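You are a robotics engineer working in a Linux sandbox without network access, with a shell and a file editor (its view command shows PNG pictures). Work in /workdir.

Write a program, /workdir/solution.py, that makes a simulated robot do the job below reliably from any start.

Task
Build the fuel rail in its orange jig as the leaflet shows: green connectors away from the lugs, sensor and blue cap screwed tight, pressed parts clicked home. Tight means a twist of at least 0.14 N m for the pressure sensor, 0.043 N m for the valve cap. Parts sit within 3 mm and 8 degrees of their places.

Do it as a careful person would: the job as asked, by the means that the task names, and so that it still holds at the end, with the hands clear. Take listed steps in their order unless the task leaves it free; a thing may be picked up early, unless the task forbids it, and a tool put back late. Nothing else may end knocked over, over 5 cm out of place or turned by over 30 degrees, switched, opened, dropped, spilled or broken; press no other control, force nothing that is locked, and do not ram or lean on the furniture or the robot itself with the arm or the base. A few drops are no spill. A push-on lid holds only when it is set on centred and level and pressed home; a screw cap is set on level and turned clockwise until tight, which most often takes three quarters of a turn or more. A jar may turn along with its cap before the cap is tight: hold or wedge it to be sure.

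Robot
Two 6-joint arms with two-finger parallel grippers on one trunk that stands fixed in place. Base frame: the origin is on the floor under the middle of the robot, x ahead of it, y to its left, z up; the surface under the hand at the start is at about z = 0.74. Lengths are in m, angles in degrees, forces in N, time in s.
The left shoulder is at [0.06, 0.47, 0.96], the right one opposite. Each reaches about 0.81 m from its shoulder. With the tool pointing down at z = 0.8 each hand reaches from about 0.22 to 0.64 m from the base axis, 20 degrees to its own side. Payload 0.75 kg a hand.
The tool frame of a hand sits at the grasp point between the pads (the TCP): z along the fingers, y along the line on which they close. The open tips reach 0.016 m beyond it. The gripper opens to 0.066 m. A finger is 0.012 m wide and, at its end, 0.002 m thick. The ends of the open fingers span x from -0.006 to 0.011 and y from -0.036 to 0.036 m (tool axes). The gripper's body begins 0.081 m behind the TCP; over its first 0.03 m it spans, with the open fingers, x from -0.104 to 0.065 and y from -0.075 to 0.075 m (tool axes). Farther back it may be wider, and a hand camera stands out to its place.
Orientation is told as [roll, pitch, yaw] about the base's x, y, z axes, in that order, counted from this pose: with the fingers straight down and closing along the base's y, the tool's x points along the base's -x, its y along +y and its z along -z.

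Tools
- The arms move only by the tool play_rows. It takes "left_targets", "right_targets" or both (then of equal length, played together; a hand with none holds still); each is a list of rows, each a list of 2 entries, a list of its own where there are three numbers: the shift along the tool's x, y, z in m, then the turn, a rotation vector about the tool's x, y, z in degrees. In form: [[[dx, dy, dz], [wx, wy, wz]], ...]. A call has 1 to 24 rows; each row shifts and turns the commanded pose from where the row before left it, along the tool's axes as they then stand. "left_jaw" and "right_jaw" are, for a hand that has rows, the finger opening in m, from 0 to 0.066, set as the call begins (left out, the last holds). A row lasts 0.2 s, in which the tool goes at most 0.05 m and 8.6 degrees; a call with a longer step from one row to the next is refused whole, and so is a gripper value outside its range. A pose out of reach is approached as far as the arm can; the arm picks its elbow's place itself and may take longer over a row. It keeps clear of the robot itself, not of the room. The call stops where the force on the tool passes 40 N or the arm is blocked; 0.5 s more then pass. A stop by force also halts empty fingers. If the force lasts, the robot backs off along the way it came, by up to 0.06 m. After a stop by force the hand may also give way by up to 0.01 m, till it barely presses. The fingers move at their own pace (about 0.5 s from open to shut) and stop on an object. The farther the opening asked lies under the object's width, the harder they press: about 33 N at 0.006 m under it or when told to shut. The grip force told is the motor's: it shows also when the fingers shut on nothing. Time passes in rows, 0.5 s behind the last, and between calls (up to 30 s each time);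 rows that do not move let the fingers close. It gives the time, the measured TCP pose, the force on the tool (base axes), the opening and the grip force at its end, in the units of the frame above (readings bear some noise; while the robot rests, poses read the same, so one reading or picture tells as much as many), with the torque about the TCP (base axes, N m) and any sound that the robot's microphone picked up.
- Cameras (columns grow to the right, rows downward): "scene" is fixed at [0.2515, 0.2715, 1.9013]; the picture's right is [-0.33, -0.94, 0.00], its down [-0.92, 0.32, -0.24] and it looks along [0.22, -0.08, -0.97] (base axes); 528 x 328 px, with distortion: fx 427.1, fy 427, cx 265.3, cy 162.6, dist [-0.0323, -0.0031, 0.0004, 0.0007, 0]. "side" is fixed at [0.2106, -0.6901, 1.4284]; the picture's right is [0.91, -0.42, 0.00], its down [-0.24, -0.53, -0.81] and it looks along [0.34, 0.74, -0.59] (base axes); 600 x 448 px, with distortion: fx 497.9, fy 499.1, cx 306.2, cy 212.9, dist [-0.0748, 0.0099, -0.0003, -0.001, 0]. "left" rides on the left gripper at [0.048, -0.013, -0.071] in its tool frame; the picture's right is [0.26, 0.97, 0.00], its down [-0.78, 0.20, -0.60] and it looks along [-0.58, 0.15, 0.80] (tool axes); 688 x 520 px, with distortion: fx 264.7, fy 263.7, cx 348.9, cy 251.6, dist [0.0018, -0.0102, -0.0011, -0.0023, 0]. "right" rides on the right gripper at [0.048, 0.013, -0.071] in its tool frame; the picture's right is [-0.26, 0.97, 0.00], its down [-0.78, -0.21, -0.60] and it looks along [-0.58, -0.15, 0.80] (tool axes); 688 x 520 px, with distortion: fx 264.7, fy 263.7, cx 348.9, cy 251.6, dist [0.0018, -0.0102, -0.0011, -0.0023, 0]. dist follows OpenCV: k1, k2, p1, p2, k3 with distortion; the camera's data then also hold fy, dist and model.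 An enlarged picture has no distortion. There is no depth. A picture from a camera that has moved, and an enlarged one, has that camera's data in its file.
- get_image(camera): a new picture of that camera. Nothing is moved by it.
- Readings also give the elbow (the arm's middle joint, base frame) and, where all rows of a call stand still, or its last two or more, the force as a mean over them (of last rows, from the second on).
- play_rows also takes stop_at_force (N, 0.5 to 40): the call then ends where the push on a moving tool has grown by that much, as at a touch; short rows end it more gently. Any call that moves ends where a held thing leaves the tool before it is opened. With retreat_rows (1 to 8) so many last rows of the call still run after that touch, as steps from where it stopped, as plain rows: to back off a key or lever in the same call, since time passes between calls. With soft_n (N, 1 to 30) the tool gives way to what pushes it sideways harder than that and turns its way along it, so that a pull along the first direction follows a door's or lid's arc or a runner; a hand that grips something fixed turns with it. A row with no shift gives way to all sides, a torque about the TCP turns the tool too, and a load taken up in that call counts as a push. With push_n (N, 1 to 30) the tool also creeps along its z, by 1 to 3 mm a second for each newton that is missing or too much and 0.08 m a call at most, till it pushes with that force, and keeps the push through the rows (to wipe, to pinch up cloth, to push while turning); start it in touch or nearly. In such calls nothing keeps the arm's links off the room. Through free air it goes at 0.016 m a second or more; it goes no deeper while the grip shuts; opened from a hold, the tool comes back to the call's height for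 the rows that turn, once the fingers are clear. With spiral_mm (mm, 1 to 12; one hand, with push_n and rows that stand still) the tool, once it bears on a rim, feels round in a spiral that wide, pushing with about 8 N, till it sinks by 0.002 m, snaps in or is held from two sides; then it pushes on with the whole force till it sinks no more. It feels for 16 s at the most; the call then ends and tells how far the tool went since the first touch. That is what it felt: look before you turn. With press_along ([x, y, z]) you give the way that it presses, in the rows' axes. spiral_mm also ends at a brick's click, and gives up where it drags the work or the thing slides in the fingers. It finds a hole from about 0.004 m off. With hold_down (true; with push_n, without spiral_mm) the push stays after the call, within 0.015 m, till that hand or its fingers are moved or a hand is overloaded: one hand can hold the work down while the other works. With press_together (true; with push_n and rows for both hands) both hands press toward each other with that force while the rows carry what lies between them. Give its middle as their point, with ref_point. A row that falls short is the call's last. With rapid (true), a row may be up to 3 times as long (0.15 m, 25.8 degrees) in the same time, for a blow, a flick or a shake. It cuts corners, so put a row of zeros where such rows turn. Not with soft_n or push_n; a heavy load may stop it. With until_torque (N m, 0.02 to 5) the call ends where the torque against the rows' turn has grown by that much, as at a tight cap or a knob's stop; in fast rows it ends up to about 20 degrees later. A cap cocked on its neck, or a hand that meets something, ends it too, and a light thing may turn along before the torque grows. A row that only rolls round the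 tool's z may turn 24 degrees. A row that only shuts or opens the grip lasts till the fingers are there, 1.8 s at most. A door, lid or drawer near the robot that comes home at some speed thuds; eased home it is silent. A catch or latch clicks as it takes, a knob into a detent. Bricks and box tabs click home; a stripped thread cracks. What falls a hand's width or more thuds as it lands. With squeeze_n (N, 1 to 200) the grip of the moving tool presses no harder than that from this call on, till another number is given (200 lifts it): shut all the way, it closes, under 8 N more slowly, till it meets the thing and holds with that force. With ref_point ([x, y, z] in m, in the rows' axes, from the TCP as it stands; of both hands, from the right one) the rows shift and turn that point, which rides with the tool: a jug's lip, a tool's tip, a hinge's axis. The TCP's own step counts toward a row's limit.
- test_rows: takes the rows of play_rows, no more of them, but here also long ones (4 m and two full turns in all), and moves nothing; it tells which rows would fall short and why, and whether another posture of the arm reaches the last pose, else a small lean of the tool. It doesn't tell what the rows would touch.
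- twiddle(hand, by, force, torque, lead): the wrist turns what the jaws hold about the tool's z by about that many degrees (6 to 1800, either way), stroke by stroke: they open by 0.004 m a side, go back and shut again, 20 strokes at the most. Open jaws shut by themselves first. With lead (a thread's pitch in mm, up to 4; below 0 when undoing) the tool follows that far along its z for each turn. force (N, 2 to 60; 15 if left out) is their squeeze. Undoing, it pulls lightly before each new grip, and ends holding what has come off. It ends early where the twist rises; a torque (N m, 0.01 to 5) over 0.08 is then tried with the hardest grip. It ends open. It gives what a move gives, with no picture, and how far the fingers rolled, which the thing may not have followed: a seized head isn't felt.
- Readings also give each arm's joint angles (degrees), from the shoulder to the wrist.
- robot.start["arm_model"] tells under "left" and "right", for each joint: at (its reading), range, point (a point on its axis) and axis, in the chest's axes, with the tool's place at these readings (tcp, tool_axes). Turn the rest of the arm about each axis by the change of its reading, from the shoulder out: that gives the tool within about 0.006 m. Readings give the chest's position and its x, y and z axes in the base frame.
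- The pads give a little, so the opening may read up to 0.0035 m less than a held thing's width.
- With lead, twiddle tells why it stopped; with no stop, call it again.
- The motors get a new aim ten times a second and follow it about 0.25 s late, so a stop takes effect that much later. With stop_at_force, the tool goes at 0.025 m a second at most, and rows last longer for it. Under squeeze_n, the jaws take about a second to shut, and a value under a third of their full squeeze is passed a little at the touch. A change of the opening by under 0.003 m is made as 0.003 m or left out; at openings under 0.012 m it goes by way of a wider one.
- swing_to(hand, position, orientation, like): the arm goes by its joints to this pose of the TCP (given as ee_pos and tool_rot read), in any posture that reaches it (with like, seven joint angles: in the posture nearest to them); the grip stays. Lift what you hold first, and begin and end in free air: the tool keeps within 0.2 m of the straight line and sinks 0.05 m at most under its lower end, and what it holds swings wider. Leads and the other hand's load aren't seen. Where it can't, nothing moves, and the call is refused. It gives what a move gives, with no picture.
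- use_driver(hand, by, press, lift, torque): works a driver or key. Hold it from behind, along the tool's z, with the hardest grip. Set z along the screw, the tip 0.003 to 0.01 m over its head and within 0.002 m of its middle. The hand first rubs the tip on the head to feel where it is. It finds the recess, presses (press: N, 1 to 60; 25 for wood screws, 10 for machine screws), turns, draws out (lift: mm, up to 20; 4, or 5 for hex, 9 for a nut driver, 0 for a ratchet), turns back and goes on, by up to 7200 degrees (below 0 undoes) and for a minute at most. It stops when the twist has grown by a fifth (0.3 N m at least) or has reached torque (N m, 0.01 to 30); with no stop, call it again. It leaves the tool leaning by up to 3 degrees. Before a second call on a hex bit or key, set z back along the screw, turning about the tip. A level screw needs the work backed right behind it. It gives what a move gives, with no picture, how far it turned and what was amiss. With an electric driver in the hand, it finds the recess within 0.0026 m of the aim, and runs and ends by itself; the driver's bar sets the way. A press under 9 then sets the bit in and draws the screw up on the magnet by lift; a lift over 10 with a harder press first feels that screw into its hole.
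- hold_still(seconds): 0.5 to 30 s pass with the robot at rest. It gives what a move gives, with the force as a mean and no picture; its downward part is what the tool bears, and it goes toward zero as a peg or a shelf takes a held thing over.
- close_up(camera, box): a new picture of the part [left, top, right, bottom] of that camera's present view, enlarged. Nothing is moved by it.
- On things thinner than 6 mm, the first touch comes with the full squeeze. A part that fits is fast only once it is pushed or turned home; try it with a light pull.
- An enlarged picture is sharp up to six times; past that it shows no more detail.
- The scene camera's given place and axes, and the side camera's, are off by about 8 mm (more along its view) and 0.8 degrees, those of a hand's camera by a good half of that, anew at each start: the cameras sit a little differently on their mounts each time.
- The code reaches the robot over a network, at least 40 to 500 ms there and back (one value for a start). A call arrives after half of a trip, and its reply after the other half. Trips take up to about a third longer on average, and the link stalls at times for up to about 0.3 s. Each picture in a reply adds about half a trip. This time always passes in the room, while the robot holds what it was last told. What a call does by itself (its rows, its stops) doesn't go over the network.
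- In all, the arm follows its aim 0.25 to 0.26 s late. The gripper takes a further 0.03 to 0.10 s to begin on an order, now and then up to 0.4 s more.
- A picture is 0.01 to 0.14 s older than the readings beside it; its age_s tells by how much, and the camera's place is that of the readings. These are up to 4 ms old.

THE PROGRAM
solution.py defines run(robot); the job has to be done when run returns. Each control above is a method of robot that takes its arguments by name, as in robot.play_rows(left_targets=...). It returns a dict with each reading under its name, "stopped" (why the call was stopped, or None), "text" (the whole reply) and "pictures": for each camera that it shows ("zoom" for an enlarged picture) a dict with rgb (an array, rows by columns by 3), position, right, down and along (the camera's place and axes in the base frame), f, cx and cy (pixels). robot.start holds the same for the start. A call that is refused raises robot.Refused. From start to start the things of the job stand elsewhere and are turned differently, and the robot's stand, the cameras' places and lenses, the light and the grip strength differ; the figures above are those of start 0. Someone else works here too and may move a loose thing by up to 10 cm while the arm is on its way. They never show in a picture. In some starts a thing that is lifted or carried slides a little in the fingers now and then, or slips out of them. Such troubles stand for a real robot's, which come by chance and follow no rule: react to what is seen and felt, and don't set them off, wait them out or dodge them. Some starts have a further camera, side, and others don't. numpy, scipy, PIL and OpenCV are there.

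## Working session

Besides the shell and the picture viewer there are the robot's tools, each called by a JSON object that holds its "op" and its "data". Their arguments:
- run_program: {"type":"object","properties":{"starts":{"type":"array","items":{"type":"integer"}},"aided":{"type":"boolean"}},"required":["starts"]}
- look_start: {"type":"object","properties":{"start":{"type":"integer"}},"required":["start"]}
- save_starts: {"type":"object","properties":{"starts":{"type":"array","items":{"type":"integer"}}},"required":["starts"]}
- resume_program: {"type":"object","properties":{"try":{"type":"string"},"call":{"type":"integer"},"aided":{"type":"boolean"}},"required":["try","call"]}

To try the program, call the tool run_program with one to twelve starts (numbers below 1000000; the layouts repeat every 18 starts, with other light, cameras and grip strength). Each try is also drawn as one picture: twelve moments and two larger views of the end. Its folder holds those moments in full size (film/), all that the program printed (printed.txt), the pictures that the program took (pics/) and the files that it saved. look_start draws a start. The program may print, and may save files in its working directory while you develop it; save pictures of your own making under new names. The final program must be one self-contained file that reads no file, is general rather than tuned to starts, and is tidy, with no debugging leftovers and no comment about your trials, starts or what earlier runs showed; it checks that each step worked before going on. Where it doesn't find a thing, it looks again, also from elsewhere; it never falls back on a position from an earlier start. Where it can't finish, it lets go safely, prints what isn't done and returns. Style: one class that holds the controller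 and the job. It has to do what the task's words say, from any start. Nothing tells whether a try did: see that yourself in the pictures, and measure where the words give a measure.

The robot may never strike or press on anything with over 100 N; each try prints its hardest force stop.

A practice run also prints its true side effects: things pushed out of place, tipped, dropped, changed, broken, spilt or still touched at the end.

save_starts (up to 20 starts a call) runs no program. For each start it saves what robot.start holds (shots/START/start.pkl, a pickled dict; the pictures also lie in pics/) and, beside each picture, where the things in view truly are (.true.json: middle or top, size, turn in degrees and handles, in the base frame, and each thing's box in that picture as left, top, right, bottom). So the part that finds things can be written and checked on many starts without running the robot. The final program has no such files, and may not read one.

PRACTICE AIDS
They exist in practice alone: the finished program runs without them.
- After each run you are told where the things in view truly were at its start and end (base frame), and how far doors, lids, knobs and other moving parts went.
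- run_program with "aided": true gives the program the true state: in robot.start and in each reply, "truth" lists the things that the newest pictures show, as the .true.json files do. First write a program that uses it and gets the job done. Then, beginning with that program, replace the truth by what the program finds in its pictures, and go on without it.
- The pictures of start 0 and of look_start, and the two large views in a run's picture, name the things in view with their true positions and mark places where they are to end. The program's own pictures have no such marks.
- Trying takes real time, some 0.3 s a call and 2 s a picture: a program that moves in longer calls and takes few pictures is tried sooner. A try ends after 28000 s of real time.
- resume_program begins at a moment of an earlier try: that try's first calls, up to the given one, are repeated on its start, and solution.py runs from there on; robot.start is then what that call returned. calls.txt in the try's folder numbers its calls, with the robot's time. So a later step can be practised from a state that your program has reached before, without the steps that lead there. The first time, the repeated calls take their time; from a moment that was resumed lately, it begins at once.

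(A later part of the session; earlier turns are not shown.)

{"op": "run_program", "data": {"starts": [128,129,130,131,132,133,135,136,137,138,139,144]}}

```text
start 128: the program ran to its end; ended at 2177 s after 1007 calls; force stops 0; side effects: none; picture: runs/060_start128/film.png
truly, at the start (base frame, m): fuel rail middle [0.322, -0.128, 0.769], turned 83.0 degrees; cushion ring middle [0.51, 0.439, 0.745], turned 75.0 degrees; nozzle cap middle [0.483, 0.305, 0.749], turned 152.0 degrees; cushion ring middle [0.376, 0.104, 0.745], turned 160.0 degrees; nozzle cap middle [0.544, 0.284, 0.749], turned 179.0 degrees; cushion ring middle [0.568, 0.39, 0.745], turned 162.0 degrees; nozzle cap middle [0.396, 0.183, 0.749], turned 133.0 degrees; cushion ring middle [0.647, 0.279, 0.745], turned -80.0 degrees; nozzle cap middle [0.616, 0.357, 0.749], turned 0.0 degrees; fuel injector middle [0.477, -0.069, 0.756], turned -174.0 degrees; fuel injector middle [0.46, 0.432, 0.748], turned -29.0 degrees; fuel injector middle [0.32, 0.215, 0.748], turned -167.0 degrees; fuel injector middle [0.521, 0.069, 0.754], turned -6.0 degrees; pressure sensor middle [0.512, -0.226, 0.76], turned 141.0 degrees; pulse damper middle [0.707, -0.382, 0.756], turned 86.0 degrees; mounting bush middle [0.462, 0.002, 0.757], turned -146.0 degrees
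truly, at the end (base frame, m): fuel rail middle [0.468, -0.05, 0.795], turned -90.0 degrees; cushion ring middle [0.455, 0.09, 0.847], turned 87.0 degrees; nozzle cap middle [0.455, -0.096, 0.861], turned 105.0 degrees; cushion ring middle [0.455, -0.096, 0.847], turned 125.0 degrees; nozzle cap middle [0.454, -0.189, 0.861], turned 104.0 degrees; cushion ring middle [0.455, -0.003, 0.847], turned 132.0 degrees; nozzle cap middle [0.455, 0.09, 0.861], turned 176.0 degrees; cushion ring middle [0.455, -0.189, 0.847], turned -109.0 degrees; nozzle cap middle [0.454, -0.003, 0.861], turned -30.0 degrees; fuel injector middle [0.445, 0.09, 0.826], turned -90.0 degrees; fuel injector middle [0.445, -0.003, 0.826], turned -90.0 degrees; fuel injector middle [0.445, -0.096, 0.826], turned -90.0 degrees; fuel injector middle [0.445, -0.189, 0.826], turned -91.0 degrees; pressure sensor middle [0.455, -0.05, 0.808], turned 89.0 degrees; pulse damper middle [0.455, -0.143, 0.801], turned 93.0 degrees; mounting bush middle [0.481, 0.043, 0.779], turned -138.0 degrees
The fuel rail is built.

start 129: the program ran to its end; ended at 1894 s after 950 calls; force stops 0; side effects: none; picture: runs/060_start129/film.png
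truly, at the start (base frame, m): fuel rail middle [0.6, -0.098, 0.769], turned -94.0 degrees; cushion ring middle [0.288, 0.003, 0.745], turned -7.0 degrees; nozzle cap middle [0.495, 0.335, 0.749], turned 33.0 degrees; cushion ring middle [0.606, 0.287, 0.745], turned 96.0 degrees; nozzle cap middle [0.672, 0.248, 0.749], turned -31.0 degrees; cushion ring middle [0.339, 0.253, 0.745], turned 99.0 degrees; nozzle cap middle [0.273, 0.2, 0.749], turned 138.0 degrees; cushion ring middle [0.515, 0.184, 0.745], turned 116.0 degrees; nozzle cap middle [0.428, 0.228, 0.749], turned 83.0 degrees; fuel injector middle [0.648, 0.18, 0.752], turned 78.0 degrees; fuel injector middle [0.437, -0.097, 0.756], turned -75.0 degrees; fuel injector middle [0.433, 0.084, 0.751], turned 7.0 degrees; fuel injector middle [0.719, 0.275, 0.748], turned 103.0 degrees; pressure sensor middle [0.513, -0.614, 0.752], turned 62.0 degrees; pulse damper middle [0.358, -0.392, 0.756], turned -143.0 degrees; mounting bush middle [0.553, -0.268, 0.749], turned 152.0 degrees
truly, at the end (base frame, m): fuel rail middle [0.468, -0.15, 0.795], turned -90.0 degrees; cushion ring middle [0.455, -0.011, 0.847], turned -28.0 degrees; nozzle cap middle [0.454, -0.011, 0.861], turned 31.0 degrees; cushion ring middle [0.455, -0.29, 0.847], turned 17.0 degrees; nozzle cap middle [0.455, -0.29, 0.861], turned -105.0 degrees; cushion ring middle [0.455, -0.104, 0.847], turned 87.0 degrees; nozzle cap middle [0.455, -0.104, 0.861], turned 95.0 degrees; cushion ring middle [0.455, -0.197, 0.847], turned 59.0 degrees; nozzle cap middle [0.455, -0.197, 0.861], turned 38.0 degrees; fuel injector middle [0.445, -0.197, 0.826], turned -90.0 degrees; fuel injector middle [0.445, -0.011, 0.826], turned -90.0 degrees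; fuel injector middle [0.445, -0.104, 0.826], turned -90.0 degrees; fuel injector middle [0.445, -0.29, 0.826], turned -89.0 degrees; pressure sensor middle [0.455, -0.15, 0.808], turned -11.0 degrees; pulse damper middle [0.455, -0.243, 0.801], turned -159.0 degrees; mounting bush middle [0.481, -0.243, 0.779], turned -80.0 degrees
The fuel rail is built.

start 130: the program ran to its end; ended at 2088 s after 1055 calls; force stops 0; side effects: none; picture: runs/060_start130/film.png
truly, at the start (base frame, m): fuel rail middle [0.588, -0.15, 0.769], turned -90.0 degrees; cushion ring middle [0.614, 0.252, 0.745], turned -27.0 degrees; nozzle cap middle [0.392, 0.042, 0.749], turned -83.0 degrees; cushion ring middle [0.442, 0.302, 0.745], turned -33.0 degrees; nozzle cap middle [0.53, 0.056, 0.749], turned -133.0 degrees; cushion ring middle [0.534, -0.204, 0.745], turned 10.0 degrees; nozzle cap middle [0.341, -0.085, 0.749], turned 35.0 degrees; cushion ring middle [0.68, 0.161, 0.745], turned 154.0 degrees; nozzle cap middle [0.278, 0.077, 0.749], turned 150.0 degrees; fuel injector middle [0.442, 0.06, 0.759], turned 87.0 degrees; fuel injector middle [0.689, 0.31, 0.748], turned -67.0 degrees; fuel injector middle [0.511, 0.279, 0.748], turned 56.0 degrees; fuel injector middle [0.675, 0.135, 0.748], turned 25.0 degrees; pressure sensor middle [0.491, -0.322, 0.76], turned -10.0 degrees; pulse damper middle [0.66, -0.423, 0.756], turned 160.0 degrees; mounting bush middle [0.448, -0.55, 0.749], turned 71.0 degrees
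truly, at the end (base frame, m): fuel rail middle [0.468, -0.15, 0.795], turned -90.0 degrees; cushion ring middle [0.455, -0.197, 0.847], turned -86.0 degrees; nozzle cap middle [0.455, -0.104, 0.861], turned -70.0 degrees; cushion ring middle [0.455, -0.104, 0.847], turned -78.0 degrees; nozzle cap middle [0.454, -0.197, 0.861], turned -150.0 degrees; cushion ring middle [0.455, -0.011, 0.847], turned -60.0 degrees; nozzle cap middle [0.455, -0.29, 0.861], turned -83.0 degrees; cushion ring middle [0.454, -0.29, 0.847], turned 117.0 degrees; nozzle cap middle [0.455, -0.011, 0.861], turned 90.0 degrees; fuel injector middle [0.445, -0.104, 0.826], turned -90.0 degrees; fuel injector middle [0.445, -0.29, 0.826], turned -90.0 degrees; fuel injector middle [0.445, -0.011, 0.826], turned -90.0 degrees; fuel injector middle [0.445, -0.197, 0.826], turned -90.0 degrees; pressure sensor middle [0.455, -0.15, 0.808], turned 156.0 degrees; pulse damper middle [0.455, -0.243, 0.801], turned -170.0 degrees; mounting bush middle [0.481, -0.058, 0.779], turned 169.0 degrees
The fuel rail is built.

start 131: the program ran to its end; ended at 2281 s after 1019 calls; force stops 0; side effects: none; picture: runs/060_start131/film.png
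truly, at the start (base frame, m): fuel rail middle [0.66, 0.145, 0.769], turned -89.0 degrees; cushion ring middle [0.346, 0.193, 0.745], turned 117.0 degrees; nozzle cap middle [0.361, 0.453, 0.749], turned 93.0 degrees; cushion ring middle [0.284, 0.482, 0.745], turned 124.0 degrees; nozzle cap middle [0.427, 0.256, 0.749], turned -19.0 degrees; cushion ring middle [0.574, 0.038, 0.745], turned 4.0 degrees; nozzle cap middle [0.602, 0.254, 0.749], turned -172.0 degrees; cushion ring middle [0.378, 0.522, 0.745], turned 110.0 degrees; nozzle cap middle [0.526, 0.34, 0.749], turned -120.0 degrees; fuel injector middle [0.615, 0.446, 0.748], turned 127.0 degrees; fuel injector middle [0.613, 0.497, 0.748], turned -67.0 degrees; fuel injector middle [0.701, 0.544, 0.748], turned -60.0 degrees; fuel injector middle [0.699, 0.404, 0.751], turned 28.0 degrees; pressure sensor middle [0.41, 0.036, 0.752], turned -100.0 degrees; pulse damper middle [0.553, -0.059, 0.764], turned 43.0 degrees; mounting bush middle [0.421, -0.111, 0.749], turned 61.0 degrees
truly, at the end (base frame, m): fuel rail middle [0.518, 0.1, 0.795], turned -90.0 degrees; cushion ring middle [0.505, 0.239, 0.847], turned 104.0 degrees; nozzle cap middle [0.505, 0.239, 0.861], turned 72.0 degrees; cushion ring middle [0.505, 0.053, 0.847], turned -2.0 degrees; nozzle cap middle [0.504, -0.039, 0.861], turned -65.0 degrees; cushion ring middle [0.505, -0.039, 0.847], turned -27.0 degrees; nozzle cap middle [0.504, 0.054, 0.861], turned -158.0 degrees; cushion ring middle [0.505, 0.147, 0.847], turned -18.0 degrees; nozzle cap middle [0.504, 0.147, 0.861], turned -75.0 degrees; fuel injector middle [0.495, 0.147, 0.826], turned -90.0 degrees; fuel injector middle [0.495, 0.24, 0.826], turned -89.0 degrees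; fuel injector middle [0.495, 0.054, 0.826], turned -90.0 degrees; fuel injector middle [0.495, -0.039, 0.826], turned -90.0 degrees; pressure sensor middle [0.505, 0.1, 0.808], turned -121.0 degrees; pulse damper middle [0.505, 0.007, 0.801], turned -27.0 degrees; mounting bush middle [0.531, 0.007, 0.779], turned -33.0 degrees
The fuel rail is built.

start 132: the program ran to its end; ended at 1429 s after 680 calls; force stops 0; side effects: none; picture: runs/060_start132/film.png
truly, at the start (base frame, m): fuel rail middle [0.595, -0.223, 0.769], turned -93.0 degrees; cushion ring middle [0.323, -0.197, 0.745], turned -93.0 degrees; nozzle cap middle [0.65, 0.071, 0.749], turned -86.0 degrees; cushion ring middle [0.329, 0.163, 0.745], turned -36.0 degrees; nozzle cap middle [0.699, 0.193, 0.749], turned -117.0 degrees; cushion ring middle [0.272, 0.307, 0.745], turned 96.0 degrees; nozzle cap middle [0.523, 0.081, 0.749], turned -4.0 degrees; cushion ring middle [0.296, -0.072, 0.745], turned -48.0 degrees; nozzle cap middle [0.397, 0.198, 0.749], turned 85.0 degrees; fuel injector middle [0.485, -0.099, 0.756], turned 85.0 degrees; fuel injector middle [0.334, -0.207, 0.748], turned -167.0 degrees; fuel injector middle [0.425, 0.35, 0.748], turned 74.0 degrees; fuel injector middle [0.565, 0.345, 0.748], turned 162.0 degrees; pressure sensor middle [0.462, -0.496, 0.752], turned 61.0 degrees; pulse damper middle [0.402, -0.389, 0.756], turned 166.0 degrees; mounting bush middle [0.527, -0.481, 0.749], turned -128.0 degrees
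truly, at the end (base frame, m): fuel rail middle [0.468, -0.149, 0.795], turned -90.0 degrees; cushion ring middle [0.323, -0.197, 0.745], turned -93.0 degrees; nozzle cap middle [0.65, 0.071, 0.749], turned -86.0 degrees; cushion ring middle [0.329, 0.163, 0.745], turned -36.0 degrees; nozzle cap middle [0.699, 0.193, 0.749], turned -117.0 degrees; cushion ring middle [0.272, 0.307, 0.745], turned 96.0 degrees; nozzle cap middle [0.523, 0.081, 0.749], turned -4.0 degrees; cushion ring middle [0.296, -0.072, 0.745], turned -48.0 degrees; nozzle cap middle [0.397, 0.198, 0.749], turned 85.0 degrees; fuel injector middle [0.318, 0.027, 0.748], turned 99.0 degrees; fuel injector middle [0.334, -0.207, 0.748], turned -167.0 degrees; fuel injector middle [0.425, 0.35, 0.748], turned 74.0 degrees; fuel injector middle [0.565, 0.345, 0.748], turned 162.0 degrees; pressure sensor middle [0.455, -0.149, 0.808], turned -38.0 degrees; pulse damper middle [0.455, -0.242, 0.801], turned 166.0 degrees; mounting bush middle [0.213, -0.006, 0.749], turned -18.0 degrees
Not done: bush, injector, injector, injector, injector, ring, ring, ring, ring, nozzle cap, nozzle cap, nozzle cap, nozzle cap.

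start 133: the program ran to its end; ended at 2010 s after 976 calls; force stops 0; side effects: none; picture: runs/060_start133/film.png
truly, at the start (base frame, m): fuel rail middle [0.578, -0.081, 0.769], turned -88.0 degrees; cushion ring middle [0.283, 0.048, 0.745], turned -125.0 degrees; nozzle cap middle [0.562, 0.356, 0.749], turned 1.0 degrees; cushion ring middle [0.355, 0.14, 0.745], turned -27.0 degrees; nozzle cap middle [0.563, 0.415, 0.749], turned -169.0 degrees; cushion ring middle [0.4, 0.173, 0.745], turned 180.0 degrees; nozzle cap middle [0.741, 0.312, 0.749], turned 37.0 degrees; cushion ring middle [0.334, 0.258, 0.745], turned 73.0 degrees; nozzle cap middle [0.444, 0.185, 0.749], turned -90.0 degrees; fuel injector middle [0.443, 0.333, 0.748], turned -84.0 degrees; fuel injector middle [0.55, 0.32, 0.748], turned 59.0 degrees; fuel injector middle [0.672, 0.264, 0.748], turned 42.0 degrees; fuel injector middle [0.657, 0.347, 0.748], turned -45.0 degrees; pressure sensor middle [0.482, -0.5, 0.752], turned 38.0 degrees; pulse damper middle [0.376, -0.142, 0.756], turned 40.0 degrees; mounting bush middle [0.689, -0.294, 0.749], turned 151.0 degrees
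truly, at the end (base frame, m): fuel rail middle [0.468, -0.05, 0.795], turned -90.0 degrees; cushion ring middle [0.455, -0.004, 0.847], turned -166.0 degrees; nozzle cap middle [0.455, -0.004, 0.861], turned -15.0 degrees; cushion ring middle [0.455, -0.189, 0.847], turned -42.0 degrees; nozzle cap middle [0.455, 0.089, 0.861], turned 116.0 degrees; cushion ring middle [0.455, -0.097, 0.847], turned 129.0 degrees; nozzle cap middle [0.454, -0.19, 0.861], turned -38.0 degrees; cushion ring middle [0.455, 0.089, 0.847], turned 129.0 degrees; nozzle cap middle [0.454, -0.096, 0.861], turned -165.0 degrees; fuel injector middle [0.445, -0.003, 0.826], turned -91.0 degrees; fuel injector middle [0.445, 0.089, 0.826], turned -90.0 degrees; fuel injector middle [0.445, -0.19, 0.826], turned -90.0 degrees; fuel injector middle [0.445, -0.097, 0.826], turned -90.0 degrees; pressure sensor middle [0.455, -0.05, 0.808], turned 78.0 degrees; pulse damper middle [0.455, -0.143, 0.801], turned 47.0 degrees; mounting bush middle [0.481, -0.143, 0.779], turned -32.0 degrees
The fuel rail is built.

start 135: the program ran to its end; ended at 907 s after 353 calls; force stops 0; side effects: none; picture: runs/060_start135/film.png
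truly, at the start (base frame, m): fuel rail middle [0.628, 0.07, 0.769], turned -100.0 degrees; cushion ring middle [0.374, 0.533, 0.745], turned -67.0 degrees; nozzle cap middle [0.329, 0.337, 0.749], turned -116.0 degrees; cushion ring middle [0.758, 0.55, 0.745], turned -1.0 degrees; nozzle cap middle [0.305, 0.3, 0.749], turned 164.0 degrees; cushion ring middle [0.68, 0.597, 0.745], turned -180.0 degrees; nozzle cap middle [0.326, 0.412, 0.749], turned 170.0 degrees; cushion ring middle [0.34, 0.16, 0.745], turned 161.0 degrees; nozzle cap middle [0.413, 0.34, 0.749], turned 99.0 degrees; fuel injector middle [0.683, 0.338, 0.748], turned -60.0 degrees; fuel injector middle [0.488, 0.155, 0.756], turned 73.0 degrees; fuel injector middle [0.713, 0.477, 0.748], turned -40.0 degrees; fuel injector middle [0.296, 0.46, 0.748], turned 165.0 degrees; pressure sensor middle [0.522, -0.029, 0.76], turned 95.0 degrees; pulse damper middle [0.603, -0.147, 0.756], turned -161.0 degrees; mounting bush middle [0.708, -0.196, 0.749], turned 57.0 degrees
truly, at the end (base frame, m): fuel rail middle [0.519, 0.1, 0.795], turned -90.0 degrees; cushion ring middle [0.374, 0.533, 0.745], turned -67.0 degrees; nozzle cap middle [0.329, 0.337, 0.749], turned -116.0 degrees; cushion ring middle [0.758, 0.55, 0.745], turned -1.0 degrees; nozzle cap middle [0.305, 0.3, 0.749], turned 164.0 degrees; cushion ring middle [0.68, 0.597, 0.745], turned -180.0 degrees; nozzle cap middle [0.326, 0.412, 0.749], turned 170.0 degrees; cushion ring middle [0.34, 0.16, 0.745], turned 161.0 degrees; nozzle cap middle [0.413, 0.34, 0.749], turned 99.0 degrees; fuel injector middle [0.683, 0.338, 0.748], turned -60.0 degrees; fuel injector middle [0.407, 0.092, 0.748], turned 66.0 degrees; fuel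 injector middle [0.713, 0.477, 0.748], turned -40.0 degrees; fuel injector middle [0.296, 0.46, 0.748], turned 165.0 degrees; pressure sensor middle [0.533, -0.259, 0.752], turned 67.0 degrees; pulse damper middle [0.611, -0.016, 0.754], turned 146.0 degrees; mounting bush middle [0.708, -0.196, 0.749], turned 57.0 degrees
Not done: damper, valve cap, sensor, bush, bush, injector, injector, injector, injector, ring, ring, ring, ring, nozzle cap, nozzle cap, nozzle cap, nozzle cap.

start 136: the program ran to its end; ended at 1957 s after 982 calls; force stops 0; side effects: none; picture: runs/060_start136/film.png
truly, at the start (base frame, m): fuel rail middle [0.652, -0.174, 0.769], turned 91.0 degrees; cushion ring middle [0.504, 0.037, 0.745], turned -158.0 degrees; nozzle cap middle [0.623, 0.048, 0.749], turned 44.0 degrees; cushion ring middle [0.353, 0.13, 0.745], turned -41.0 degrees; nozzle cap middle [0.547, 0.052, 0.749], turned 83.0 degrees; cushion ring middle [0.488, 0.156, 0.745], turned -31.0 degrees; nozzle cap middle [0.604, 0.207, 0.749], turned 102.0 degrees; cushion ring middle [0.562, 0.175, 0.745], turned -149.0 degrees; nozzle cap middle [0.51, 0.2, 0.749], turned 151.0 degrees; fuel injector middle [0.721, 0.273, 0.748], turned 28.0 degrees; fuel injector middle [0.474, -0.139, 0.756], turned -150.0 degrees; fuel injector middle [0.406, -0.001, 0.748], turned -52.0 degrees; fuel injector middle [0.324, 0.137, 0.753], turned 123.0 degrees; pressure sensor middle [0.513, -0.329, 0.76], turned 81.0 degrees; pulse damper middle [0.52, -0.263, 0.764], turned -66.0 degrees; mounting bush middle [0.606, -0.332, 0.749], turned 97.0 degrees
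truly, at the end (base frame, m): fuel rail middle [0.518, -0.2, 0.795], turned -90.0 degrees; cushion ring middle [0.504, -0.34, 0.847], turned 178.0 degrees; nozzle cap middle [0.504, -0.34, 0.861], turned -31.0 degrees; cushion ring middle [0.505, -0.154, 0.847], turned -87.0 degrees; nozzle cap middle [0.505, -0.247, 0.861], turned 53.0 degrees; cushion ring middle [0.505, -0.06, 0.847], turned -61.0 degrees; nozzle cap middle [0.505, -0.154, 0.861], turned -24.0 degrees; cushion ring middle [0.505, -0.246, 0.847], turned -169.0 degrees; nozzle cap middle [0.504, -0.061, 0.861], turned 91.0 degrees; fuel injector middle [0.495, -0.34, 0.826], turned -89.0 degrees; fuel injector middle [0.495, -0.061, 0.826], turned -90.0 degrees; fuel injector middle [0.495, -0.154, 0.826], turned -89.0 degrees; fuel injector middle [0.495, -0.247, 0.826], turned -90.0 degrees; pressure sensor middle [0.505, -0.2, 0.808], turned 76.0 degrees; pulse damper middle [0.505, -0.293, 0.801], turned -66.0 degrees; mounting bush middle [0.531, -0.107, 0.779], turned 33.0 degrees
The fuel rail is built.

start 137: the program ran to its end; ended at 1844 s after 958 calls; force stops 0; side effects: none; picture: runs/060_start137/film.png
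truly, at the start (base frame, m): fuel rail middle [0.602, 0.027, 0.769], turned -84.0 degrees; cushion ring middle [0.595, 0.444, 0.745], turned -53.0 degrees; nozzle cap middle [0.482, 0.544, 0.749], turned -52.0 degrees; cushion ring middle [0.683, 0.382, 0.745], turned 49.0 degrees; nozzle cap middle [0.602, 0.293, 0.749], turned -56.0 degrees; cushion ring middle [0.35, 0.167, 0.745], turned 157.0 degrees; nozzle cap middle [0.259, 0.295, 0.749], turned -12.0 degrees; cushion ring middle [0.667, 0.46, 0.745], turned 8.0 degrees; nozzle cap middle [0.358, 0.396, 0.749], turned 179.0 degrees; fuel injector middle [0.495, 0.248, 0.756], turned 0.0 degrees; fuel injector middle [0.329, 0.287, 0.748], turned 119.0 degrees; fuel injector middle [0.446, 0.402, 0.748], turned 94.0 degrees; fuel injector middle [0.71, 0.377, 0.754], turned -10.0 degrees; pressure sensor middle [0.441, -0.191, 0.752], turned 38.0 degrees; pulse damper middle [0.633, -0.272, 0.756], turned -61.0 degrees; mounting bush middle [0.52, -0.189, 0.749], turned -1.0 degrees
truly, at the end (base frame, m): fuel rail middle [0.469, 0.051, 0.795], turned -90.0 degrees; cushion ring middle [0.455, 0.097, 0.847], turned -87.0 degrees; nozzle cap middle [0.455, 0.191, 0.861], turned -82.0 degrees; cushion ring middle [0.456, -0.088, 0.847], turned -58.0 degrees; nozzle cap middle [0.455, 0.005, 0.861], turned -86.0 degrees; cushion ring middle [0.455, 0.19, 0.847], turned -180.0 degrees; nozzle cap middle [0.455, -0.089, 0.861], turned -72.0 degrees; cushion ring middle [0.456, 0.004, 0.847], turned -45.0 degrees; nozzle cap middle [0.455, 0.097, 0.861], turned -156.0 degrees; fuel injector middle [0.446, 0.004, 0.826], turned -90.0 degrees; fuel injector middle [0.445, 0.19, 0.826], turned -90.0 degrees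; fuel injector middle [0.446, 0.097, 0.826], turned -90.0 degrees; fuel injector middle [0.446, -0.089, 0.826], turned -90.0 degrees; pressure sensor middle [0.455, 0.051, 0.808], turned -56.0 degrees; pulse damper middle [0.455, -0.042, 0.801], turned -45.0 degrees; mounting bush middle [0.481, 0.144, 0.779], turned 3.0 degrees
The fuel rail is built.

start 138: the program ran to its end; ended at 2058 s after 986 calls; force stops 0; side effects: none; picture: runs/060_start138/film.png
truly, at the start (base frame, m): fuel rail middle [0.604, -0.041, 0.769], turned -89.0 degrees; cushion ring middle [0.587, 0.258, 0.745], turned 170.0 degrees; nozzle cap middle [0.452, 0.231, 0.749], turned -80.0 degrees; cushion ring middle [0.69, 0.294, 0.745], turned 36.0 degrees; nozzle cap middle [0.553, 0.092, 0.749], turned -19.0 degrees; cushion ring middle [0.403, 0.02, 0.745], turned 127.0 degrees; nozzle cap middle [0.651, 0.193, 0.749], turned -110.0 degrees; cushion ring middle [0.257, 0.033, 0.745], turned -80.0 degrees; nozzle cap middle [0.321, 0.355, 0.749], turned 42.0 degrees; fuel injector middle [0.453, 0.31, 0.748], turned -120.0 degrees; fuel injector middle [0.377, 0.211, 0.749], turned 146.0 degrees; fuel injector middle [0.538, 0.046, 0.748], turned 169.0 degrees; fuel injector middle [0.46, 0.127, 0.753], turned 80.0 degrees; pressure sensor middle [0.498, -0.134, 0.76], turned 26.0 degrees; pulse damper middle [0.418, -0.461, 0.756], turned -67.0 degrees; mounting bush middle [0.589, -0.445, 0.749], turned 79.0 degrees
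truly, at the end (base frame, m): fuel rail middle [0.469, -0.1, 0.795], turned -90.0 degrees; cushion ring middle [0.455, 0.039, 0.847], turned 137.0 degrees; nozzle cap middle [0.454, 0.04, 0.861], turned -35.0 degrees; cushion ring middle [0.456, -0.146, 0.847], turned -42.0 degrees; nozzle cap middle [0.455, -0.147, 0.861], turned -64.0 degrees; cushion ring middle [0.456, -0.239, 0.847], turned 107.0 degrees; nozzle cap middle [0.455, -0.239, 0.861], turned -169.0 degrees; cushion ring middle [0.455, -0.053, 0.847], turned -148.0 degrees; nozzle cap middle [0.455, -0.053, 0.861], turned -77.0 degrees; fuel injector middle [0.445, 0.04, 0.826], turned -90.0 degrees; fuel injector middle [0.445, -0.053, 0.826], turned -90.0 degrees; fuel injector middle [0.446, -0.239, 0.826], turned -90.0 degrees; fuel injector middle [0.446, -0.146, 0.826], turned -90.0 degrees; pressure sensor middle [0.455, -0.1, 0.808], turned 75.0 degrees; pulse damper middle [0.455, -0.193, 0.801], turned -52.0 degrees; mounting bush middle [0.481, -0.193, 0.779], turned 171.0 degrees
The fuel rail is built.

start 139: the program ran to its end; ended at 2037 s after 1007 calls; force stops 0; side effects: none; picture: runs/060_start139/film.png
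truly, at the start (base frame, m): fuel rail middle [0.581, -0.111, 0.769], turned 80.0 degrees; cushion ring middle [0.556, 0.353, 0.745], turned 108.0 degrees; nozzle cap middle [0.329, 0.05, 0.749], turned 34.0 degrees; cushion ring middle [0.462, 0.193, 0.745], turned -94.0 degrees; nozzle cap middle [0.603, 0.271, 0.749], turned 86.0 degrees; cushion ring middle [0.356, 0.194, 0.745], turned -29.0 degrees; nozzle cap middle [0.53, 0.179, 0.749], turned 140.0 degrees; cushion ring middle [0.479, 0.256, 0.745], turned 130.0 degrees; nozzle cap middle [0.635, 0.182, 0.749], turned -46.0 degrees; fuel injector middle [0.39, -0.031, 0.75], turned -154.0 degrees; fuel injector middle [0.464, 0.196, 0.758], turned 94.0 degrees; fuel injector middle [0.31, 0.233, 0.748], turned 33.0 degrees; fuel injector middle [0.383, 0.334, 0.748], turned 115.0 degrees; pressure sensor middle [0.559, -0.557, 0.752], turned 66.0 degrees; pulse damper middle [0.494, -0.591, 0.756], turned 129.0 degrees; mounting bush middle [0.451, -0.479, 0.749], turned 2.0 degrees
truly, at the end (base frame, m): fuel rail middle [0.468, -0.151, 0.795], turned -90.0 degrees; cushion ring middle [0.455, -0.011, 0.847], turned 92.0 degrees; nozzle cap middle [0.455, -0.011, 0.861], turned 18.0 degrees; cushion ring middle [0.455, -0.104, 0.847], turned -147.0 degrees; nozzle cap middle [0.454, -0.198, 0.861], turned -4.0 degrees; cushion ring middle [0.455, -0.291, 0.847], turned -41.0 degrees; nozzle cap middle [0.454, -0.105, 0.861], turned 142.0 degrees; cushion ring middle [0.454, -0.197, 0.847], turned 76.0 degrees; nozzle cap middle [0.454, -0.29, 0.861], turned -100.0 degrees; fuel injector middle [0.445, -0.29, 0.826], turned -90.0 degrees; fuel injector middle [0.445, -0.104, 0.826], turned -90.0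 degrees; fuel injector middle [0.445, -0.197, 0.826], turned -90.0 degrees; fuel injector middle [0.445, -0.011, 0.826], turned -90.0 degrees; pressure sensor middle [0.455, -0.151, 0.808], turned -10.0 degrees; pulse damper middle [0.455, -0.244, 0.801], turned 129.0 degrees; mounting bush middle [0.481, -0.244, 0.779], turned -172.0 degrees
The fuel rail is built.

start 144: the program ran to its end; ended at 1754 s after 915 calls; force stops 0; side effects: none; picture: runs/060_start144/film.png
truly, at the start (base frame, m): fuel rail middle [0.651, 0.078, 0.769], turned -92.0 degrees; cushion ring middle [0.419, 0.633, 0.745], turned -69.0 degrees; nozzle cap middle [0.299, 0.193, 0.749], turned 174.0 degrees; cushion ring middle [0.304, 0.501, 0.745], turned -59.0 degrees; nozzle cap middle [0.716, 0.389, 0.749], turned -104.0 degrees; cushion ring middle [0.407, 0.38, 0.745], turned 162.0 degrees; nozzle cap middle [0.467, 0.475, 0.749], turned -146.0 degrees; cushion ring middle [0.359, 0.268, 0.745], turned 109.0 degrees; nozzle cap middle [0.678, 0.458, 0.749], turned 116.0 degrees; fuel injector middle [0.4, 0.185, 0.748], turned 147.0 degrees; fuel injector middle [0.495, 0.054, 0.756], turned 116.0 degrees; fuel injector middle [0.598, 0.461, 0.748], turned 35.0 degrees; fuel injector middle [0.419, 0.126, 0.748], turned -84.0 degrees; pressure sensor middle [0.621, -0.342, 0.752], turned -95.0 degrees; pulse damper middle [0.577, 0.14, 0.756], turned -104.0 degrees; mounting bush middle [0.612, -0.294, 0.749], turned -178.0 degrees
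truly, at the end (base frame, m): fuel rail middle [0.518, 0.1, 0.795], turned -90.0 degrees; cushion ring middle [0.505, 0.147, 0.847], turned -64.0 degrees; nozzle cap middle [0.505, 0.24, 0.861], turned -141.0 degrees; cushion ring middle [0.505, -0.039, 0.847], turned -103.0 degrees; nozzle cap middle [0.505, -0.039, 0.861], turned -162.0 degrees; cushion ring middle [0.505, 0.24, 0.847], turned 177.0 degrees; nozzle cap middle [0.505, 0.147, 0.861], turned -131.0 degrees; cushion ring middle [0.505, 0.054, 0.847], turned 151.0 degrees; nozzle cap middle [0.505, 0.054, 0.861], turned 71.0 degrees; fuel injector middle [0.495, 0.054, 0.826], turned -89.0 degrees; fuel injector middle [0.496, 0.24, 0.826], turned -89.0 degrees; fuel injector middle [0.495, 0.147, 0.826], turned -90.0 degrees; fuel injector middle [0.495, -0.039, 0.826], turned -90.0 degrees; pressure sensor middle [0.505, 0.1, 0.808], turned 165.0 degrees; pulse damper middle [0.505, 0.007, 0.801], turned -75.0 degrees; mounting bush middle [0.531, 0.007, 0.779], turned 72.0 degrees
The fuel rail is built.
```

```bash
cd /workdir; sort -k2 -n tmp/memlog.txt | tail -2; for d in runs/060_*; do echo "== $d $(grep surveyed $d/log.txt | tail -1 | awk '{print $3, $(NF-1), $NF}')"; grep -E "  screw" $d/log.txt | cut -c1-260; grep -E "Traceback|Error|FAILED|LOST|REFIT|PRESS|STAND UP|stopped|LOWER|heard: [^s]|missing \['|SHOVE " $d/log.txt | cut -c1-130; done
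```

```text
bash: line 449: setsid: command not found
== runs/060_start128 cpu=90 284 202
#337 t=745 cpu=155   screw True 0.03 -0.00 -0.03 -0.02 0.00 0.01 0.00 -0.04 0.04 0.02 -0.01 0.02 0.15 0.18 0.20 [0.6 0.4 2.3]
#450 t=1036 cpu=169   screw False 0.05 -0.01 -0.01 -0.01 0.07 0.11 0.08 0.07 0.07 0.06 0.07 0.20 0.18 0.10 0.07 0.16 [-0.3 -0.   0.9]
#497 t=1116 cpu=171   screw True 0.20 -0.00 -0.05 0.00 0.19 0.20 -0.10 -0.03 -0.17 -0.22 0.00 0.21 0.19 0.22 0.24 0.44 [-0.3  1.   0.9]
#454 t=1040 cpu=170 REFIT sensor
   #779 play_rows: stopped in row 3 (left hand): the held thing left the tool; the commanded pose is now the measured one
#784 t=1700 cpu=220 PRESS ring [-13.4 -13.3  53.8] [ 0.3  0.7 17.3]
== runs/060_start129 cpu=75 279 202
#269 t=519 cpu=107   screw True 0.02 -0.01 -0.02 0.04 0.01 -0.04 -0.01 0.08 0.07 -0.01 0.20 0.12 0.18 [-0.7 -0.4  1.1]
#380 t=788 cpu=122   screw True 0.03 -0.01 -0.04 -0.04 0.03 0.07 0.05 0.02 0.12 0.10 -0.00 0.18 0.12 0.13 0.28 0.37 [ 0.4 -0.   0.1]
== runs/060_start130 cpu=252 327 204
#267 t=544 cpu=135   screw True 0.02 0.09 -0.01 0.03 0.01 0.03 0.06 0.02 0.03 0.22 0.23 [ 1.4  0.8 -0.1]
#385 t=817 cpu=154   screw True -0.03 -0.01 0.03 0.01 0.08 0.09 0.02 0.06 0.07 0.03 0.01 0.18 0.21 -0.11 0.02 0.14 0.35 [-0.1  0.7  0.5]
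#274 t=557 cpu=143 LOST sensor
   #551 play_rows: heard: thud | stopped in row 7 (left hand): the held thing left the tool; the commanded pose is now the measure
#554 t=1144 cpu=186 LOST injector
   #707 play_rows: stopped in row 3 (right hand): the held thing left the tool; the commanded pose is now the measured one
#890 t=1766 cpu=249 LOST nozzle cap
#898 t=1785 cpu=250 surveyed; missing ['nozzle cap'] rss 327 205
== runs/060_start131 cpu=203 324 205
#328 t=770 cpu=145   screw True 0.06 0.03 0.05 0.04 0.01 0.03 0.06 0.11 0.01 0.23 0.31 [0.1 2.2 0.6]
#449 t=1063 cpu=153   screw True 0.07 -0.02 0.04 -0.02 0.01 0.02 -0.03 -0.02 0.06 0.09 0.05 0.00 0.15 0.20 0.21 0.30 [ 0.5  1.1 -0.1]
   #202 play_rows: stopped in row 6 (left hand): the held thing left the tool; the commanded pose is now the measured one
#205 t=461 cpu=118 LOST damper
   #339 play_rows: stopped in row 6 (right hand): the held thing left the tool; the commanded pose is now the measured one
#342 t=801 cpu=149 LOST sensor
#491 t=1158 cpu=162 LOST bush
#547 t=1286 cpu=181 PRESS bush [-0.1 -0.1 57. ] [ 0.2 -0.1  1. ]
   #637 play_rows: stopped in row 6 (right hand): the held thing left the tool; the commanded pose is now the measured one
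#640 t=1494 cpu=201 LOST injector
   #860 play_rows: stopped in row 3 (left hand): the held thing left the tool; the commanded pose is now the measured one
   #862 play_rows: stopped in row 3 (left hand): the held thing left the tool; the commanded pose is now the measured one
#869 t=1979 cpu=242 PRESS ring [-18.9 -13.9  52. ] [ 0.   1.4 16.6]
== runs/060_start132 cpu=259 323 203
#265 t=542 cpu=128   screw True 0.02 -0.02 -0.01 0.04 0.05 0.09 0.03 0.06 0.05 0.15 0.17 [0.2 0.8 2.5]
#373 t=813 cpu=143   screw True 0.08 0.03 0.03 0.08 0.05 0.04 0.05 0.11 0.01 0.01 0.05 0.25 0.26 -0.00 -0.12 0.10 0.38 [-0.2  0.7  1.1]
#398 t=879 cpu=160 LOST bush
#408 t=901 cpu=162 surveyed; missing ['bush'] rss 309 213
#418 t=922 cpu=166 surveyed; missing ['bush'] rss 309 218
#467 t=992 cpu=187 surveyed; missing ['bush'] rss 314 203
#575 t=1226 cpu=218 surveyed; missing ['bush'] rss 323 209
#625 t=1307 cpu=241 surveyed; missing ['bush'] rss 323 203
#679 t=1410 cpu=259 surveyed; missing ['bush'] rss 323 203
#679 t=1410 cpu=259 checkpoint bush FAILED
== runs/060_start133 cpu=133 307 213
#304 t=648 cpu=118   screw True -0.01 -0.02 -0.04 -0.01 0.02 0.01 -0.02 -0.02 -0.04 -0.03 -0.06 -0.01 0.10 0.03 0.04 0.12 0.14 [0.  0.2 2.1]
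#429 t=932 cpu=136   screw True 0.03 0.02 0.02 0.01 0.06 0.07 -0.01 0.05 0.01 0.02 0.04 0.06 0.18 0.19 0.18 0.23 0.29 [-1.1  0.8  1.7]
#325 t=700 cpu=131 LOST sensor
== runs/060_start135 cpu=280 345 210
   #208 play_rows: heard: thud | stopped in row 6 (right hand): the held thing left the tool; the commanded pose is now the measur
#211 t=418 cpu=107 LOST damper
#226 t=441 cpu=112 SHOVE damper [ 99.  100.9   1.7] room inf
#234 t=470 cpu=134 SHOVE damper [ 98.4 100.9   2.1] room inf
#242 t=499 cpu=154 SHOVE damper [ 98.2 100.9   2.1] room inf
#250 t=529 cpu=176 SHOVE damper [ 99.  100.6   1.7] room inf
#258 t=556 cpu=195 SHOVE damper [ 99.1 100.9   1.7] room inf
#267 t=592 cpu=216 SHOVE damper [ 98.7 100.3   2.2] room inf
#276 t=626 cpu=235 SHOVE damper [ 97.9 100.6   2.3] room inf
#284 t=655 cpu=256 SHOVE damper [ 97.7 100.7   2.1] room inf
#293 t=693 cpu=275 LOST damper
#309 t=720 cpu=281 SHOVE damper [102.8 104.2   1.9] room inf
#319 t=761 cpu=299 SHOVE damper [103.2 103.9   2.1] room inf
#330 t=804 cpu=317 SHOVE damper [103.  103.5   2.4] room inf
#342 t=848 cpu=336 SHOVE damper [102.9 102.9   2.4] room inf
#351 t=882 cpu=355 SHOVE damper [103.3 103.9   1.9] room inf
#351 t=882 cpu=372 checkpoint damper FAILED
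== runs/060_start136 cpu=247 324 203
#305 t=599 cpu=139   screw True 0.01 0.06 -0.00 0.01 0.03 0.01 0.02 -0.02 0.01 0.16 0.13 0.20 [-1.3  0.4  1.8]
#412 t=843 cpu=147   screw True 0.02 0.04 0.08 0.06 0.08 0.09 0.05 0.10 0.11 0.10 0.08 0.15 0.19 0.15 0.15 -0.23 -0.01 0.17 0.31 0.30 0.26 0.47 [-0.3  0.5  1.6]
#135 t=256 cpu=104 LOST sensor
#428 t=875 cpu=155 LOST bush
#861 t=1707 cpu=246 LOST nozzle cap
== runs/060_start137 cpu=83 279 202
#275 t=565 cpu=131   screw True 0.07 0.02 0.08 -0.00 0.01 -0.01 0.01 0.09 0.02 0.16 0.16 [-0.4 -0.   0.1]
#388 t=797 cpu=135   screw True -0.04 -0.02 -0.05 0.07 -0.02 0.01 0.04 0.03 0.04 -0.03 0.03 -0.01 0.16 0.13 0.14 -0.07 -0.01 -0.01 -0.11 -0.15 -0.19 0.03 0.19 0.26 0.18 0.31 [ 0.3 -0.2  0.2]
#170 t=332 cpu=108   close_on right w 32.0 end 0 lean 10 open 40.8 FAILED q [21. 56. 46. -6. 70. 41.]
#477 t=970 cpu=150 PRESS bush [-0.1 -0.1 57. ] [0.1 0.  0.8]
== runs/060_start138 cpu=87 288 202
#286 t=597 cpu=132   screw True -0.10 -0.02 -0.03 -0.02 -0.09 -0.04 -0.06 -0.02 0.00 -0.06 -0.08 -0.06 -0.11 0.12 0.13 [-0.   5.2  5.5]
#406 t=868 cpu=143   screw True 0.10 0.02 0.05 0.04 0.06 0.12 0.04 0.09 0.11 0.11 0.10 0.25 0.28 0.12 0.03 0.04 -0.09 -0.19 -0.12 0.05 0.24 0.22 0.27 0.27 0.26 0.33 [-0.1  1.1  1.5]
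   #716 play_rows: stopped in row 3 (left hand): the held thing left the tool; the commanded pose is now the measured one
== runs/060_start139 cpu=102 282 202
#270 t=546 cpu=139   screw True 0.04 0.07 0.03 -0.01 0.05 0.04 0.01 0.04 0.04 0.25 0.20 [-0.3 -0.5  0.9]
#392 t=845 cpu=155   screw True 0.01 0.01 0.07 0.00 0.04 0.00 0.10 0.03 0.12 0.04 -0.04 0.17 0.13 0.08 0.16 0.17 0.32 [-0.3  0.3  0.7]
#601 t=1243 cpu=188   close_on left w 16.7 end 1 lean 90 open 22.4 FAILED q [ 43.  14. 126.   1.  41. -15.]
#610 t=1260 cpu=188   close_on left w 16.7 end 1 lean -100 open 22.4 FAILED q [ 29.  14. 131.  30.  39. 128.]
== runs/060_start144 cpu=129 326 214
#277 t=570 cpu=117   screw True 0.07 0.02 0.05 0.07 0.07 0.07 0.04 0.05 0.03 0.12 0.19 [-1.4 -0.3 -0. ]
#384 t=803 cpu=122   screw True 0.01 -0.02 -0.05 0.03 0.02 0.03 0.04 0.05 -0.00 0.07 0.05 0.04 0.01 0.06 0.10 0.13 0.15 0.12 0.27 0.23 0.28 0.60 [1.5 0.6 0.3]
#427 t=883 cpu=128 LOST bush
#469 t=952 cpu=131 STAND UP [-26.8   0.1  50.3] [3.4 0.4 4. ]
#476 t=968 cpu=131 PRESS bush [ 0.1 -0.1 57. ] [-0.1 -0.1  1.1]
```

```bash
cd /workdir; awk '/STEP bush/{p=1} p' runs/060_start132/log.txt | head -60 | cut -c1-200; echo; awk '/STEP damper/{p=1} p' runs/060_start135/log.txt | head -50 | cut -c1-200
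```

```text
#377 t=817 cpu=143 STEP bush [-93.  26.]
#377 t=817 cpu=145 take bush [338.   81.2  10.3] tilt 93
#379 t=824 cpu=145   follow bush f0379_37.jpg merit 0.68 [0.  0.1 0.4] [-2.9  1.5  1.1]
#384 t=833 cpu=146   close_on right w 9.8 end 1 lean -90 open 8.4 [0.9 1.9] q [-2. 41. 87. -0. 51. 35.]
#388 t=848 cpu=152   follow bush f0388_38.jpg merit 0.68 [-0.7 -1.2  3.2] [-9.   3.4 -0.9]
#390 t=858 cpu=159   follow bush f0390_39.jpg merit 0.75 [ 0.  -0.1  0.2] [-0.1 -0.   0.1]
#394 t=865 cpu=159 put down True [-115.1 -187.3    9.2]
#394 t=865 cpu=159 take bush [-115.1 -187.3    9.2] tilt 90
#398 t=879 cpu=160   follow bush f0398_40.jpg merit 0.00 [ 0.  -0.2 -0. ] [-0. -0.  0.]
#398 t=879 cpu=160   follow bush f0398_41.jpg merit 0.00 [ 0.2 -0.1 -0. ] [ 0.  0. -0.]
#398 t=879 cpu=160   follow bush f0398_42.jpg merit 0.18 [-43.9 -41.1   3.5] [ 3.2  3.1 52.6]
#398 t=879 cpu=160   follow bush f0398_43.jpg merit 0.14 [-35.3 -46.7   5.9] [-2.9  3.5  8.5]
#398 t=879 cpu=160   follow bush f0398_44.jpg merit 0.00 [-0.1  0.1 -0. ] [ 0.1 -0.  -0.5]
#398 t=879 cpu=160   follow bush f0398_45.jpg merit 0.18 [-31.9 -43.1   0.4] [-0.4 -0.  -2.1]
#398 t=879 cpu=160 LOST bush
#398 t=879 cpu=160 survey [-114.14 -198.32    0.  ] 73.76017805117361
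#405 t=893 cpu=161 views 4
#407 t=901 cpu=162   look_at bush left covered [0. 0.] -> 0.00
#408 t=901 cpu=162   follow bush f0408_46.jpg merit 0.04 [-19.8 -12.3  -0.8] [-2.8  1.1 43.2]
#408 t=901 cpu=162   follow bush f0408_47.jpg merit 0.19 [-5.   0.3  1.2] [-1.2  1.2 -8.4]
#408 t=901 cpu=162   follow bush f0408_48.jpg merit 0.16 [ 0.5 -1.3  0.3] [ -6.8 -11.8  -5. ]
#408 t=901 cpu=162   follow bush f0408_49.jpg merit 0.12 [-1.  -0.2 -0.1] [ 2.  -0.  -2.4]
#408 t=901 cpu=162   follow bush f0408_50.jpg merit 0.22 [-11.7  -6.7  -1.9] [  7.4   3.6 -21.5]
#408 t=901 cpu=162   follow bush f0408_51.jpg merit 0.22 [-12.7  -5.3  -0. ] [ 0. -0.  0.]
#408 t=901 cpu=162   follow bush f0408_52.jpg merit 0.31 [-12.2  -7.2  -0.2] [ 0.1 -0.   3.7]
#408 t=901 cpu=162 surveyed; missing ['bush'] rss 309 213
#408 t=901 cpu=162 survey [-114.14 -198.32    0.  ] 173.76017805117363
#414 t=911 cpu=163 views 4
#415 t=917 cpu=164   look_at bush left covered [0. 0.] -> 0.00
#416 t=917 cpu=164   follow bush f0416_53.jpg merit 0.17 [-22.   14.5   0.7] [  0.   -4.3 -10.7]
#416 t=917 cpu=164   follow bush f0416_54.jpg merit 0.20 [-0.6 -0.3  0.1] [-2.3  0.  -0.7]
#416 t=917 cpu=164   follow bush f0416_55.jpg merit 0.19 [-0.2  1.5  0.1] [ 3.5 -0.1 -1.5]
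#416 t=917 cpu=164   follow bush f0416_56.jpg merit 0.19 [10.1 22.4  7.4] [ 11.6 -17.4  15.5]
#416 t=917 cpu=164   follow bush f0416_57.jpg merit 0.09 [ 0.6 -0.2 -0. ] [ 0. -0.  0.]
#416 t=917 cpu=165   follow bush f0416_58.jpg merit 0.06 [ 2.4 41.8  0.2] [-0.1 -0.1  0.2]
#417 t=922 cpu=165   look_at bush left covered [0. 0.] -> 0.00
#418 t=922 cpu=165   follow bush f0418_59.jpg merit 0.00 [-0.1 -0.   0. ] [-0.1 -0.  -0. ]
#418 t=922 cpu=165   follow bush f0418_60.jpg merit 0.06 [-30.8   5.1   0.1] [ 0.  -0.1 -0. ]
#418 t=922 cpu=165   follow bush f0418_61.jpg merit 0.04 [15.7  5.4 -2. ] [-0.1  6.4  0.2]
#418 t=922 cpu=165   follow bush f0418_62.jpg merit 0.26 [37.8 29.8 29.9] [ 20.1 -33.4  16.7]
#418 t=922 cpu=166   follow bush f0418_63.jpg merit 0.10 [-33.1   0.9  -2. ] [10.1 -5.8  1.4]
#418 t=922 cpu=166   follow bush f0418_64.jpg merit 0.19 [-34.9  -1.5   0.1] [-0.  -0.1 -0.3]
#418 t=922 cpu=166 surveyed; missing ['bush'] rss 309 218
#418 t=922 cpu=166 survey None 2000.0
#467 t=992 cpu=170 views 32
#467 t=992 cpu=187 surveyed; missing ['bush'] rss 314 203
#467 t=992 cpu=188 take bush [258.2  23.8   9.3] tilt 92
#469 t=1014 cpu=188   follow bush f0469_65.jpg merit 0.69 [0.3 0.1 0.1] [0.6 1.  0.2]
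#472 t=1020 cpu=188   close_on right w 17.8 end 0 lean -100 open 16.5 [-1.3 -0.6] q [  6.  33. 106.  12.  37. 111.]
#476 t=1035 cpu=195   follow bush f0476_66.jpg merit 0.71 [-0.1 -0.  -0.5] [-2.3  0.3 -0. ]
#480 t=1042 cpu=195 put down True [-159.4 -198.1    9.2]
#480 t=1042 cpu=195 take bush [-159.4 -198.1    9.2] tilt 90
#485 t=1056 cpu=196   follow bush f0485_67.jpg merit 0.72 [-0.   0.8  0.4] [ 1.4 -0.2 -0.3]
#490 t=1065 cpu=196   close_on left w 9.8 end 1 lean -90 open 8.8 [-1.5 -0.6] q [67. 45. 79. -2. 56. 56.]
#491 t=1067 cpu=196 meeting cost 3.7 fitting 1.7
#495 t=1078 cpu=196   follow bush f0495_68.jpg merit 0.66 [2.7 0.7 3.5] [-1.7 -6.4  2.5]
#498 t=1084 cpu=196   close_on right w 17.8 end 0 lean 10 open 16.5 [ 1.4 -0.1] q [ 49.  38.  80.  44.  44. -43.]
#500 t=1088 cpu=196 handed [False, True] [18.7, 16.5]
#503 t=1098 cpu=197   follow bush f0503_69.jpg merit 0.81 [-0.1 -0.3 -0.8] [-0.4  0.2 -0.1]
#503 t=1098 cpu=197   follow rail f0503_70.jpg merit 0.77 [-0.7 -0.1  0.2] [-0.  0.  0.]

#201 t=397 cpu=105 STEP damper [93.  0.]
#201 t=397 cpu=107 take damper [263.  103.4  15.7] tilt 90
#203 t=404 cpu=107   follow damper f0203_16.jpg merit 0.68 [-0.3  0.3  0.1] [-0.1  0.3  0. ]
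#206 t=409 cpu=107   close_on right w 11.0 end 1 lean -90 open 9.6 [ 0.2 -0.6] q [ 30.  61.  48.  -2.  58. 102.]
#207 t=411 cpu=107 meeting cost 5.2 fitting 3.9
   #208 play_rows: heard: thud | stopped in row 6 (right hand): the held thing left the tool; the commanded pose is now the measured one
#209 t=414 cpu=107 handed [False, True] [30.7, 0.0]
#211 t=418 cpu=107 LOST damper
#211 t=418 cpu=107 survey [242.3  90.8   0. ] 79.96002254507745
#217 t=422 cpu=108 views 4
#217 t=422 cpu=111 surveyed; missing [] rss 311 212
#224 t=438 cpu=112 views 4
#225 t=441 cpu=112   look_at damper left covered [0. 0.] -> 0.00
#226 t=441 cpu=112   follow damper f0226_17.jpg merit 0.65 [-0.1 -0.3  0.5] [-0.5  1.9  2.2]
#226 t=441 cpu=112 SHOVE damper [ 99.  100.9   1.7] room inf
#226 t=441 cpu=133 shoved False (array([ 99. , 100.9,   1.7]), 'room inf')
#226 t=441 cpu=133 take damper [ 99.  100.9   1.7] tilt 48
#232 t=467 cpu=133 views 4
#233 t=470 cpu=133   look_at damper left covered [0. 0.] -> 0.00
#234 t=470 cpu=134   follow damper f0234_18.jpg merit 0.68 [-0.4  0.   0.3] [0.3 0.5 0.5]
#234 t=470 cpu=134 SHOVE damper [ 98.4 100.9   2.1] room inf
#234 t=470 cpu=153 shoved False (array([ 98.4, 100.9,   2.1]), 'room inf')
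#234 t=470 cpu=153 take damper [ 98.4 100.9   2.1] tilt 48
#240 t=496 cpu=154 views 4
#241 t=499 cpu=154   look_at damper left covered [0. 0.] -> 0.00
#242 t=499 cpu=154   follow damper f0242_19.jpg merit 0.71 [-0.2  0.1 -0. ] [-0.2 -0.  -0. ]
#242 t=499 cpu=154 SHOVE damper [ 98.2 100.9   2.1] room inf
#242 t=499 cpu=175 shoved False (array([ 98.2, 100.9,   2.1]), 'room inf')
#242 t=499 cpu=175 take damper [ 98.2 100.9   2.1] tilt 48
#248 t=526 cpu=175 views 4
#249 t=529 cpu=176   look_at damper left covered [0. 0.] -> 0.00
#250 t=529 cpu=176   follow damper f0250_20.jpg merit 0.58 [ 0.5 -0.3 -0.3] [-0.1 -0.6 -0.7]
#250 t=529 cpu=176 SHOVE damper [ 99.  100.6   1.7] room inf
#250 t=529 cpu=195 shoved False (array([ 99. , 100.6,   1.7]), 'room inf')
#250 t=529 cpu=195 take damper [ 99.  100.6   1.7] tilt 48
#256 t=553 cpu=195 views 4
#257 t=556 cpu=195   look_at damper left covered [0. 0.] -> 0.00
#258 t=556 cpu=195   follow damper f0258_21.jpg merit 0.59 [ 0.1  0.3 -0.1] [-0.1 -0.1  0. ]
#258 t=556 cpu=195 SHOVE damper [ 99.1 100.9   1.7] room inf
#258 t=556 cpu=215 shoved False (array([ 99.1, 100.9,   1.7]), 'room inf')
#258 t=556 cpu=215 take damper [ 99.1 100.9   1.7] tilt 48
#264 t=581 cpu=215 views 4
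#266 t=592 cpu=215   look_at damper right covered [0. 0.] -> 0.00
#267 t=592 cpu=216   follow damper f0267_22.jpg merit 0.67 [-0.6 -0.7  0.6] [-0.  -1.4  0.4]
#267 t=592 cpu=216 SHOVE damper [ 98.7 100.3   2.2] room inf
#267 t=592 cpu=234 shoved False (array([ 98.7, 100.3,   2.2]), 'room inf')
#267 t=592 cpu=234 take damper [ 98.7 100.3   2.2] tilt 47
#274 t=623 cpu=234 views 4
#275 t=626 cpu=235   look_at damper left covered [0. 0.] -> 0.00
#276 t=626 cpu=235   follow damper f0276_23.jpg merit 0.73 [-0.4  0.3 -0.1] [0.7 1.2 1.2]
```

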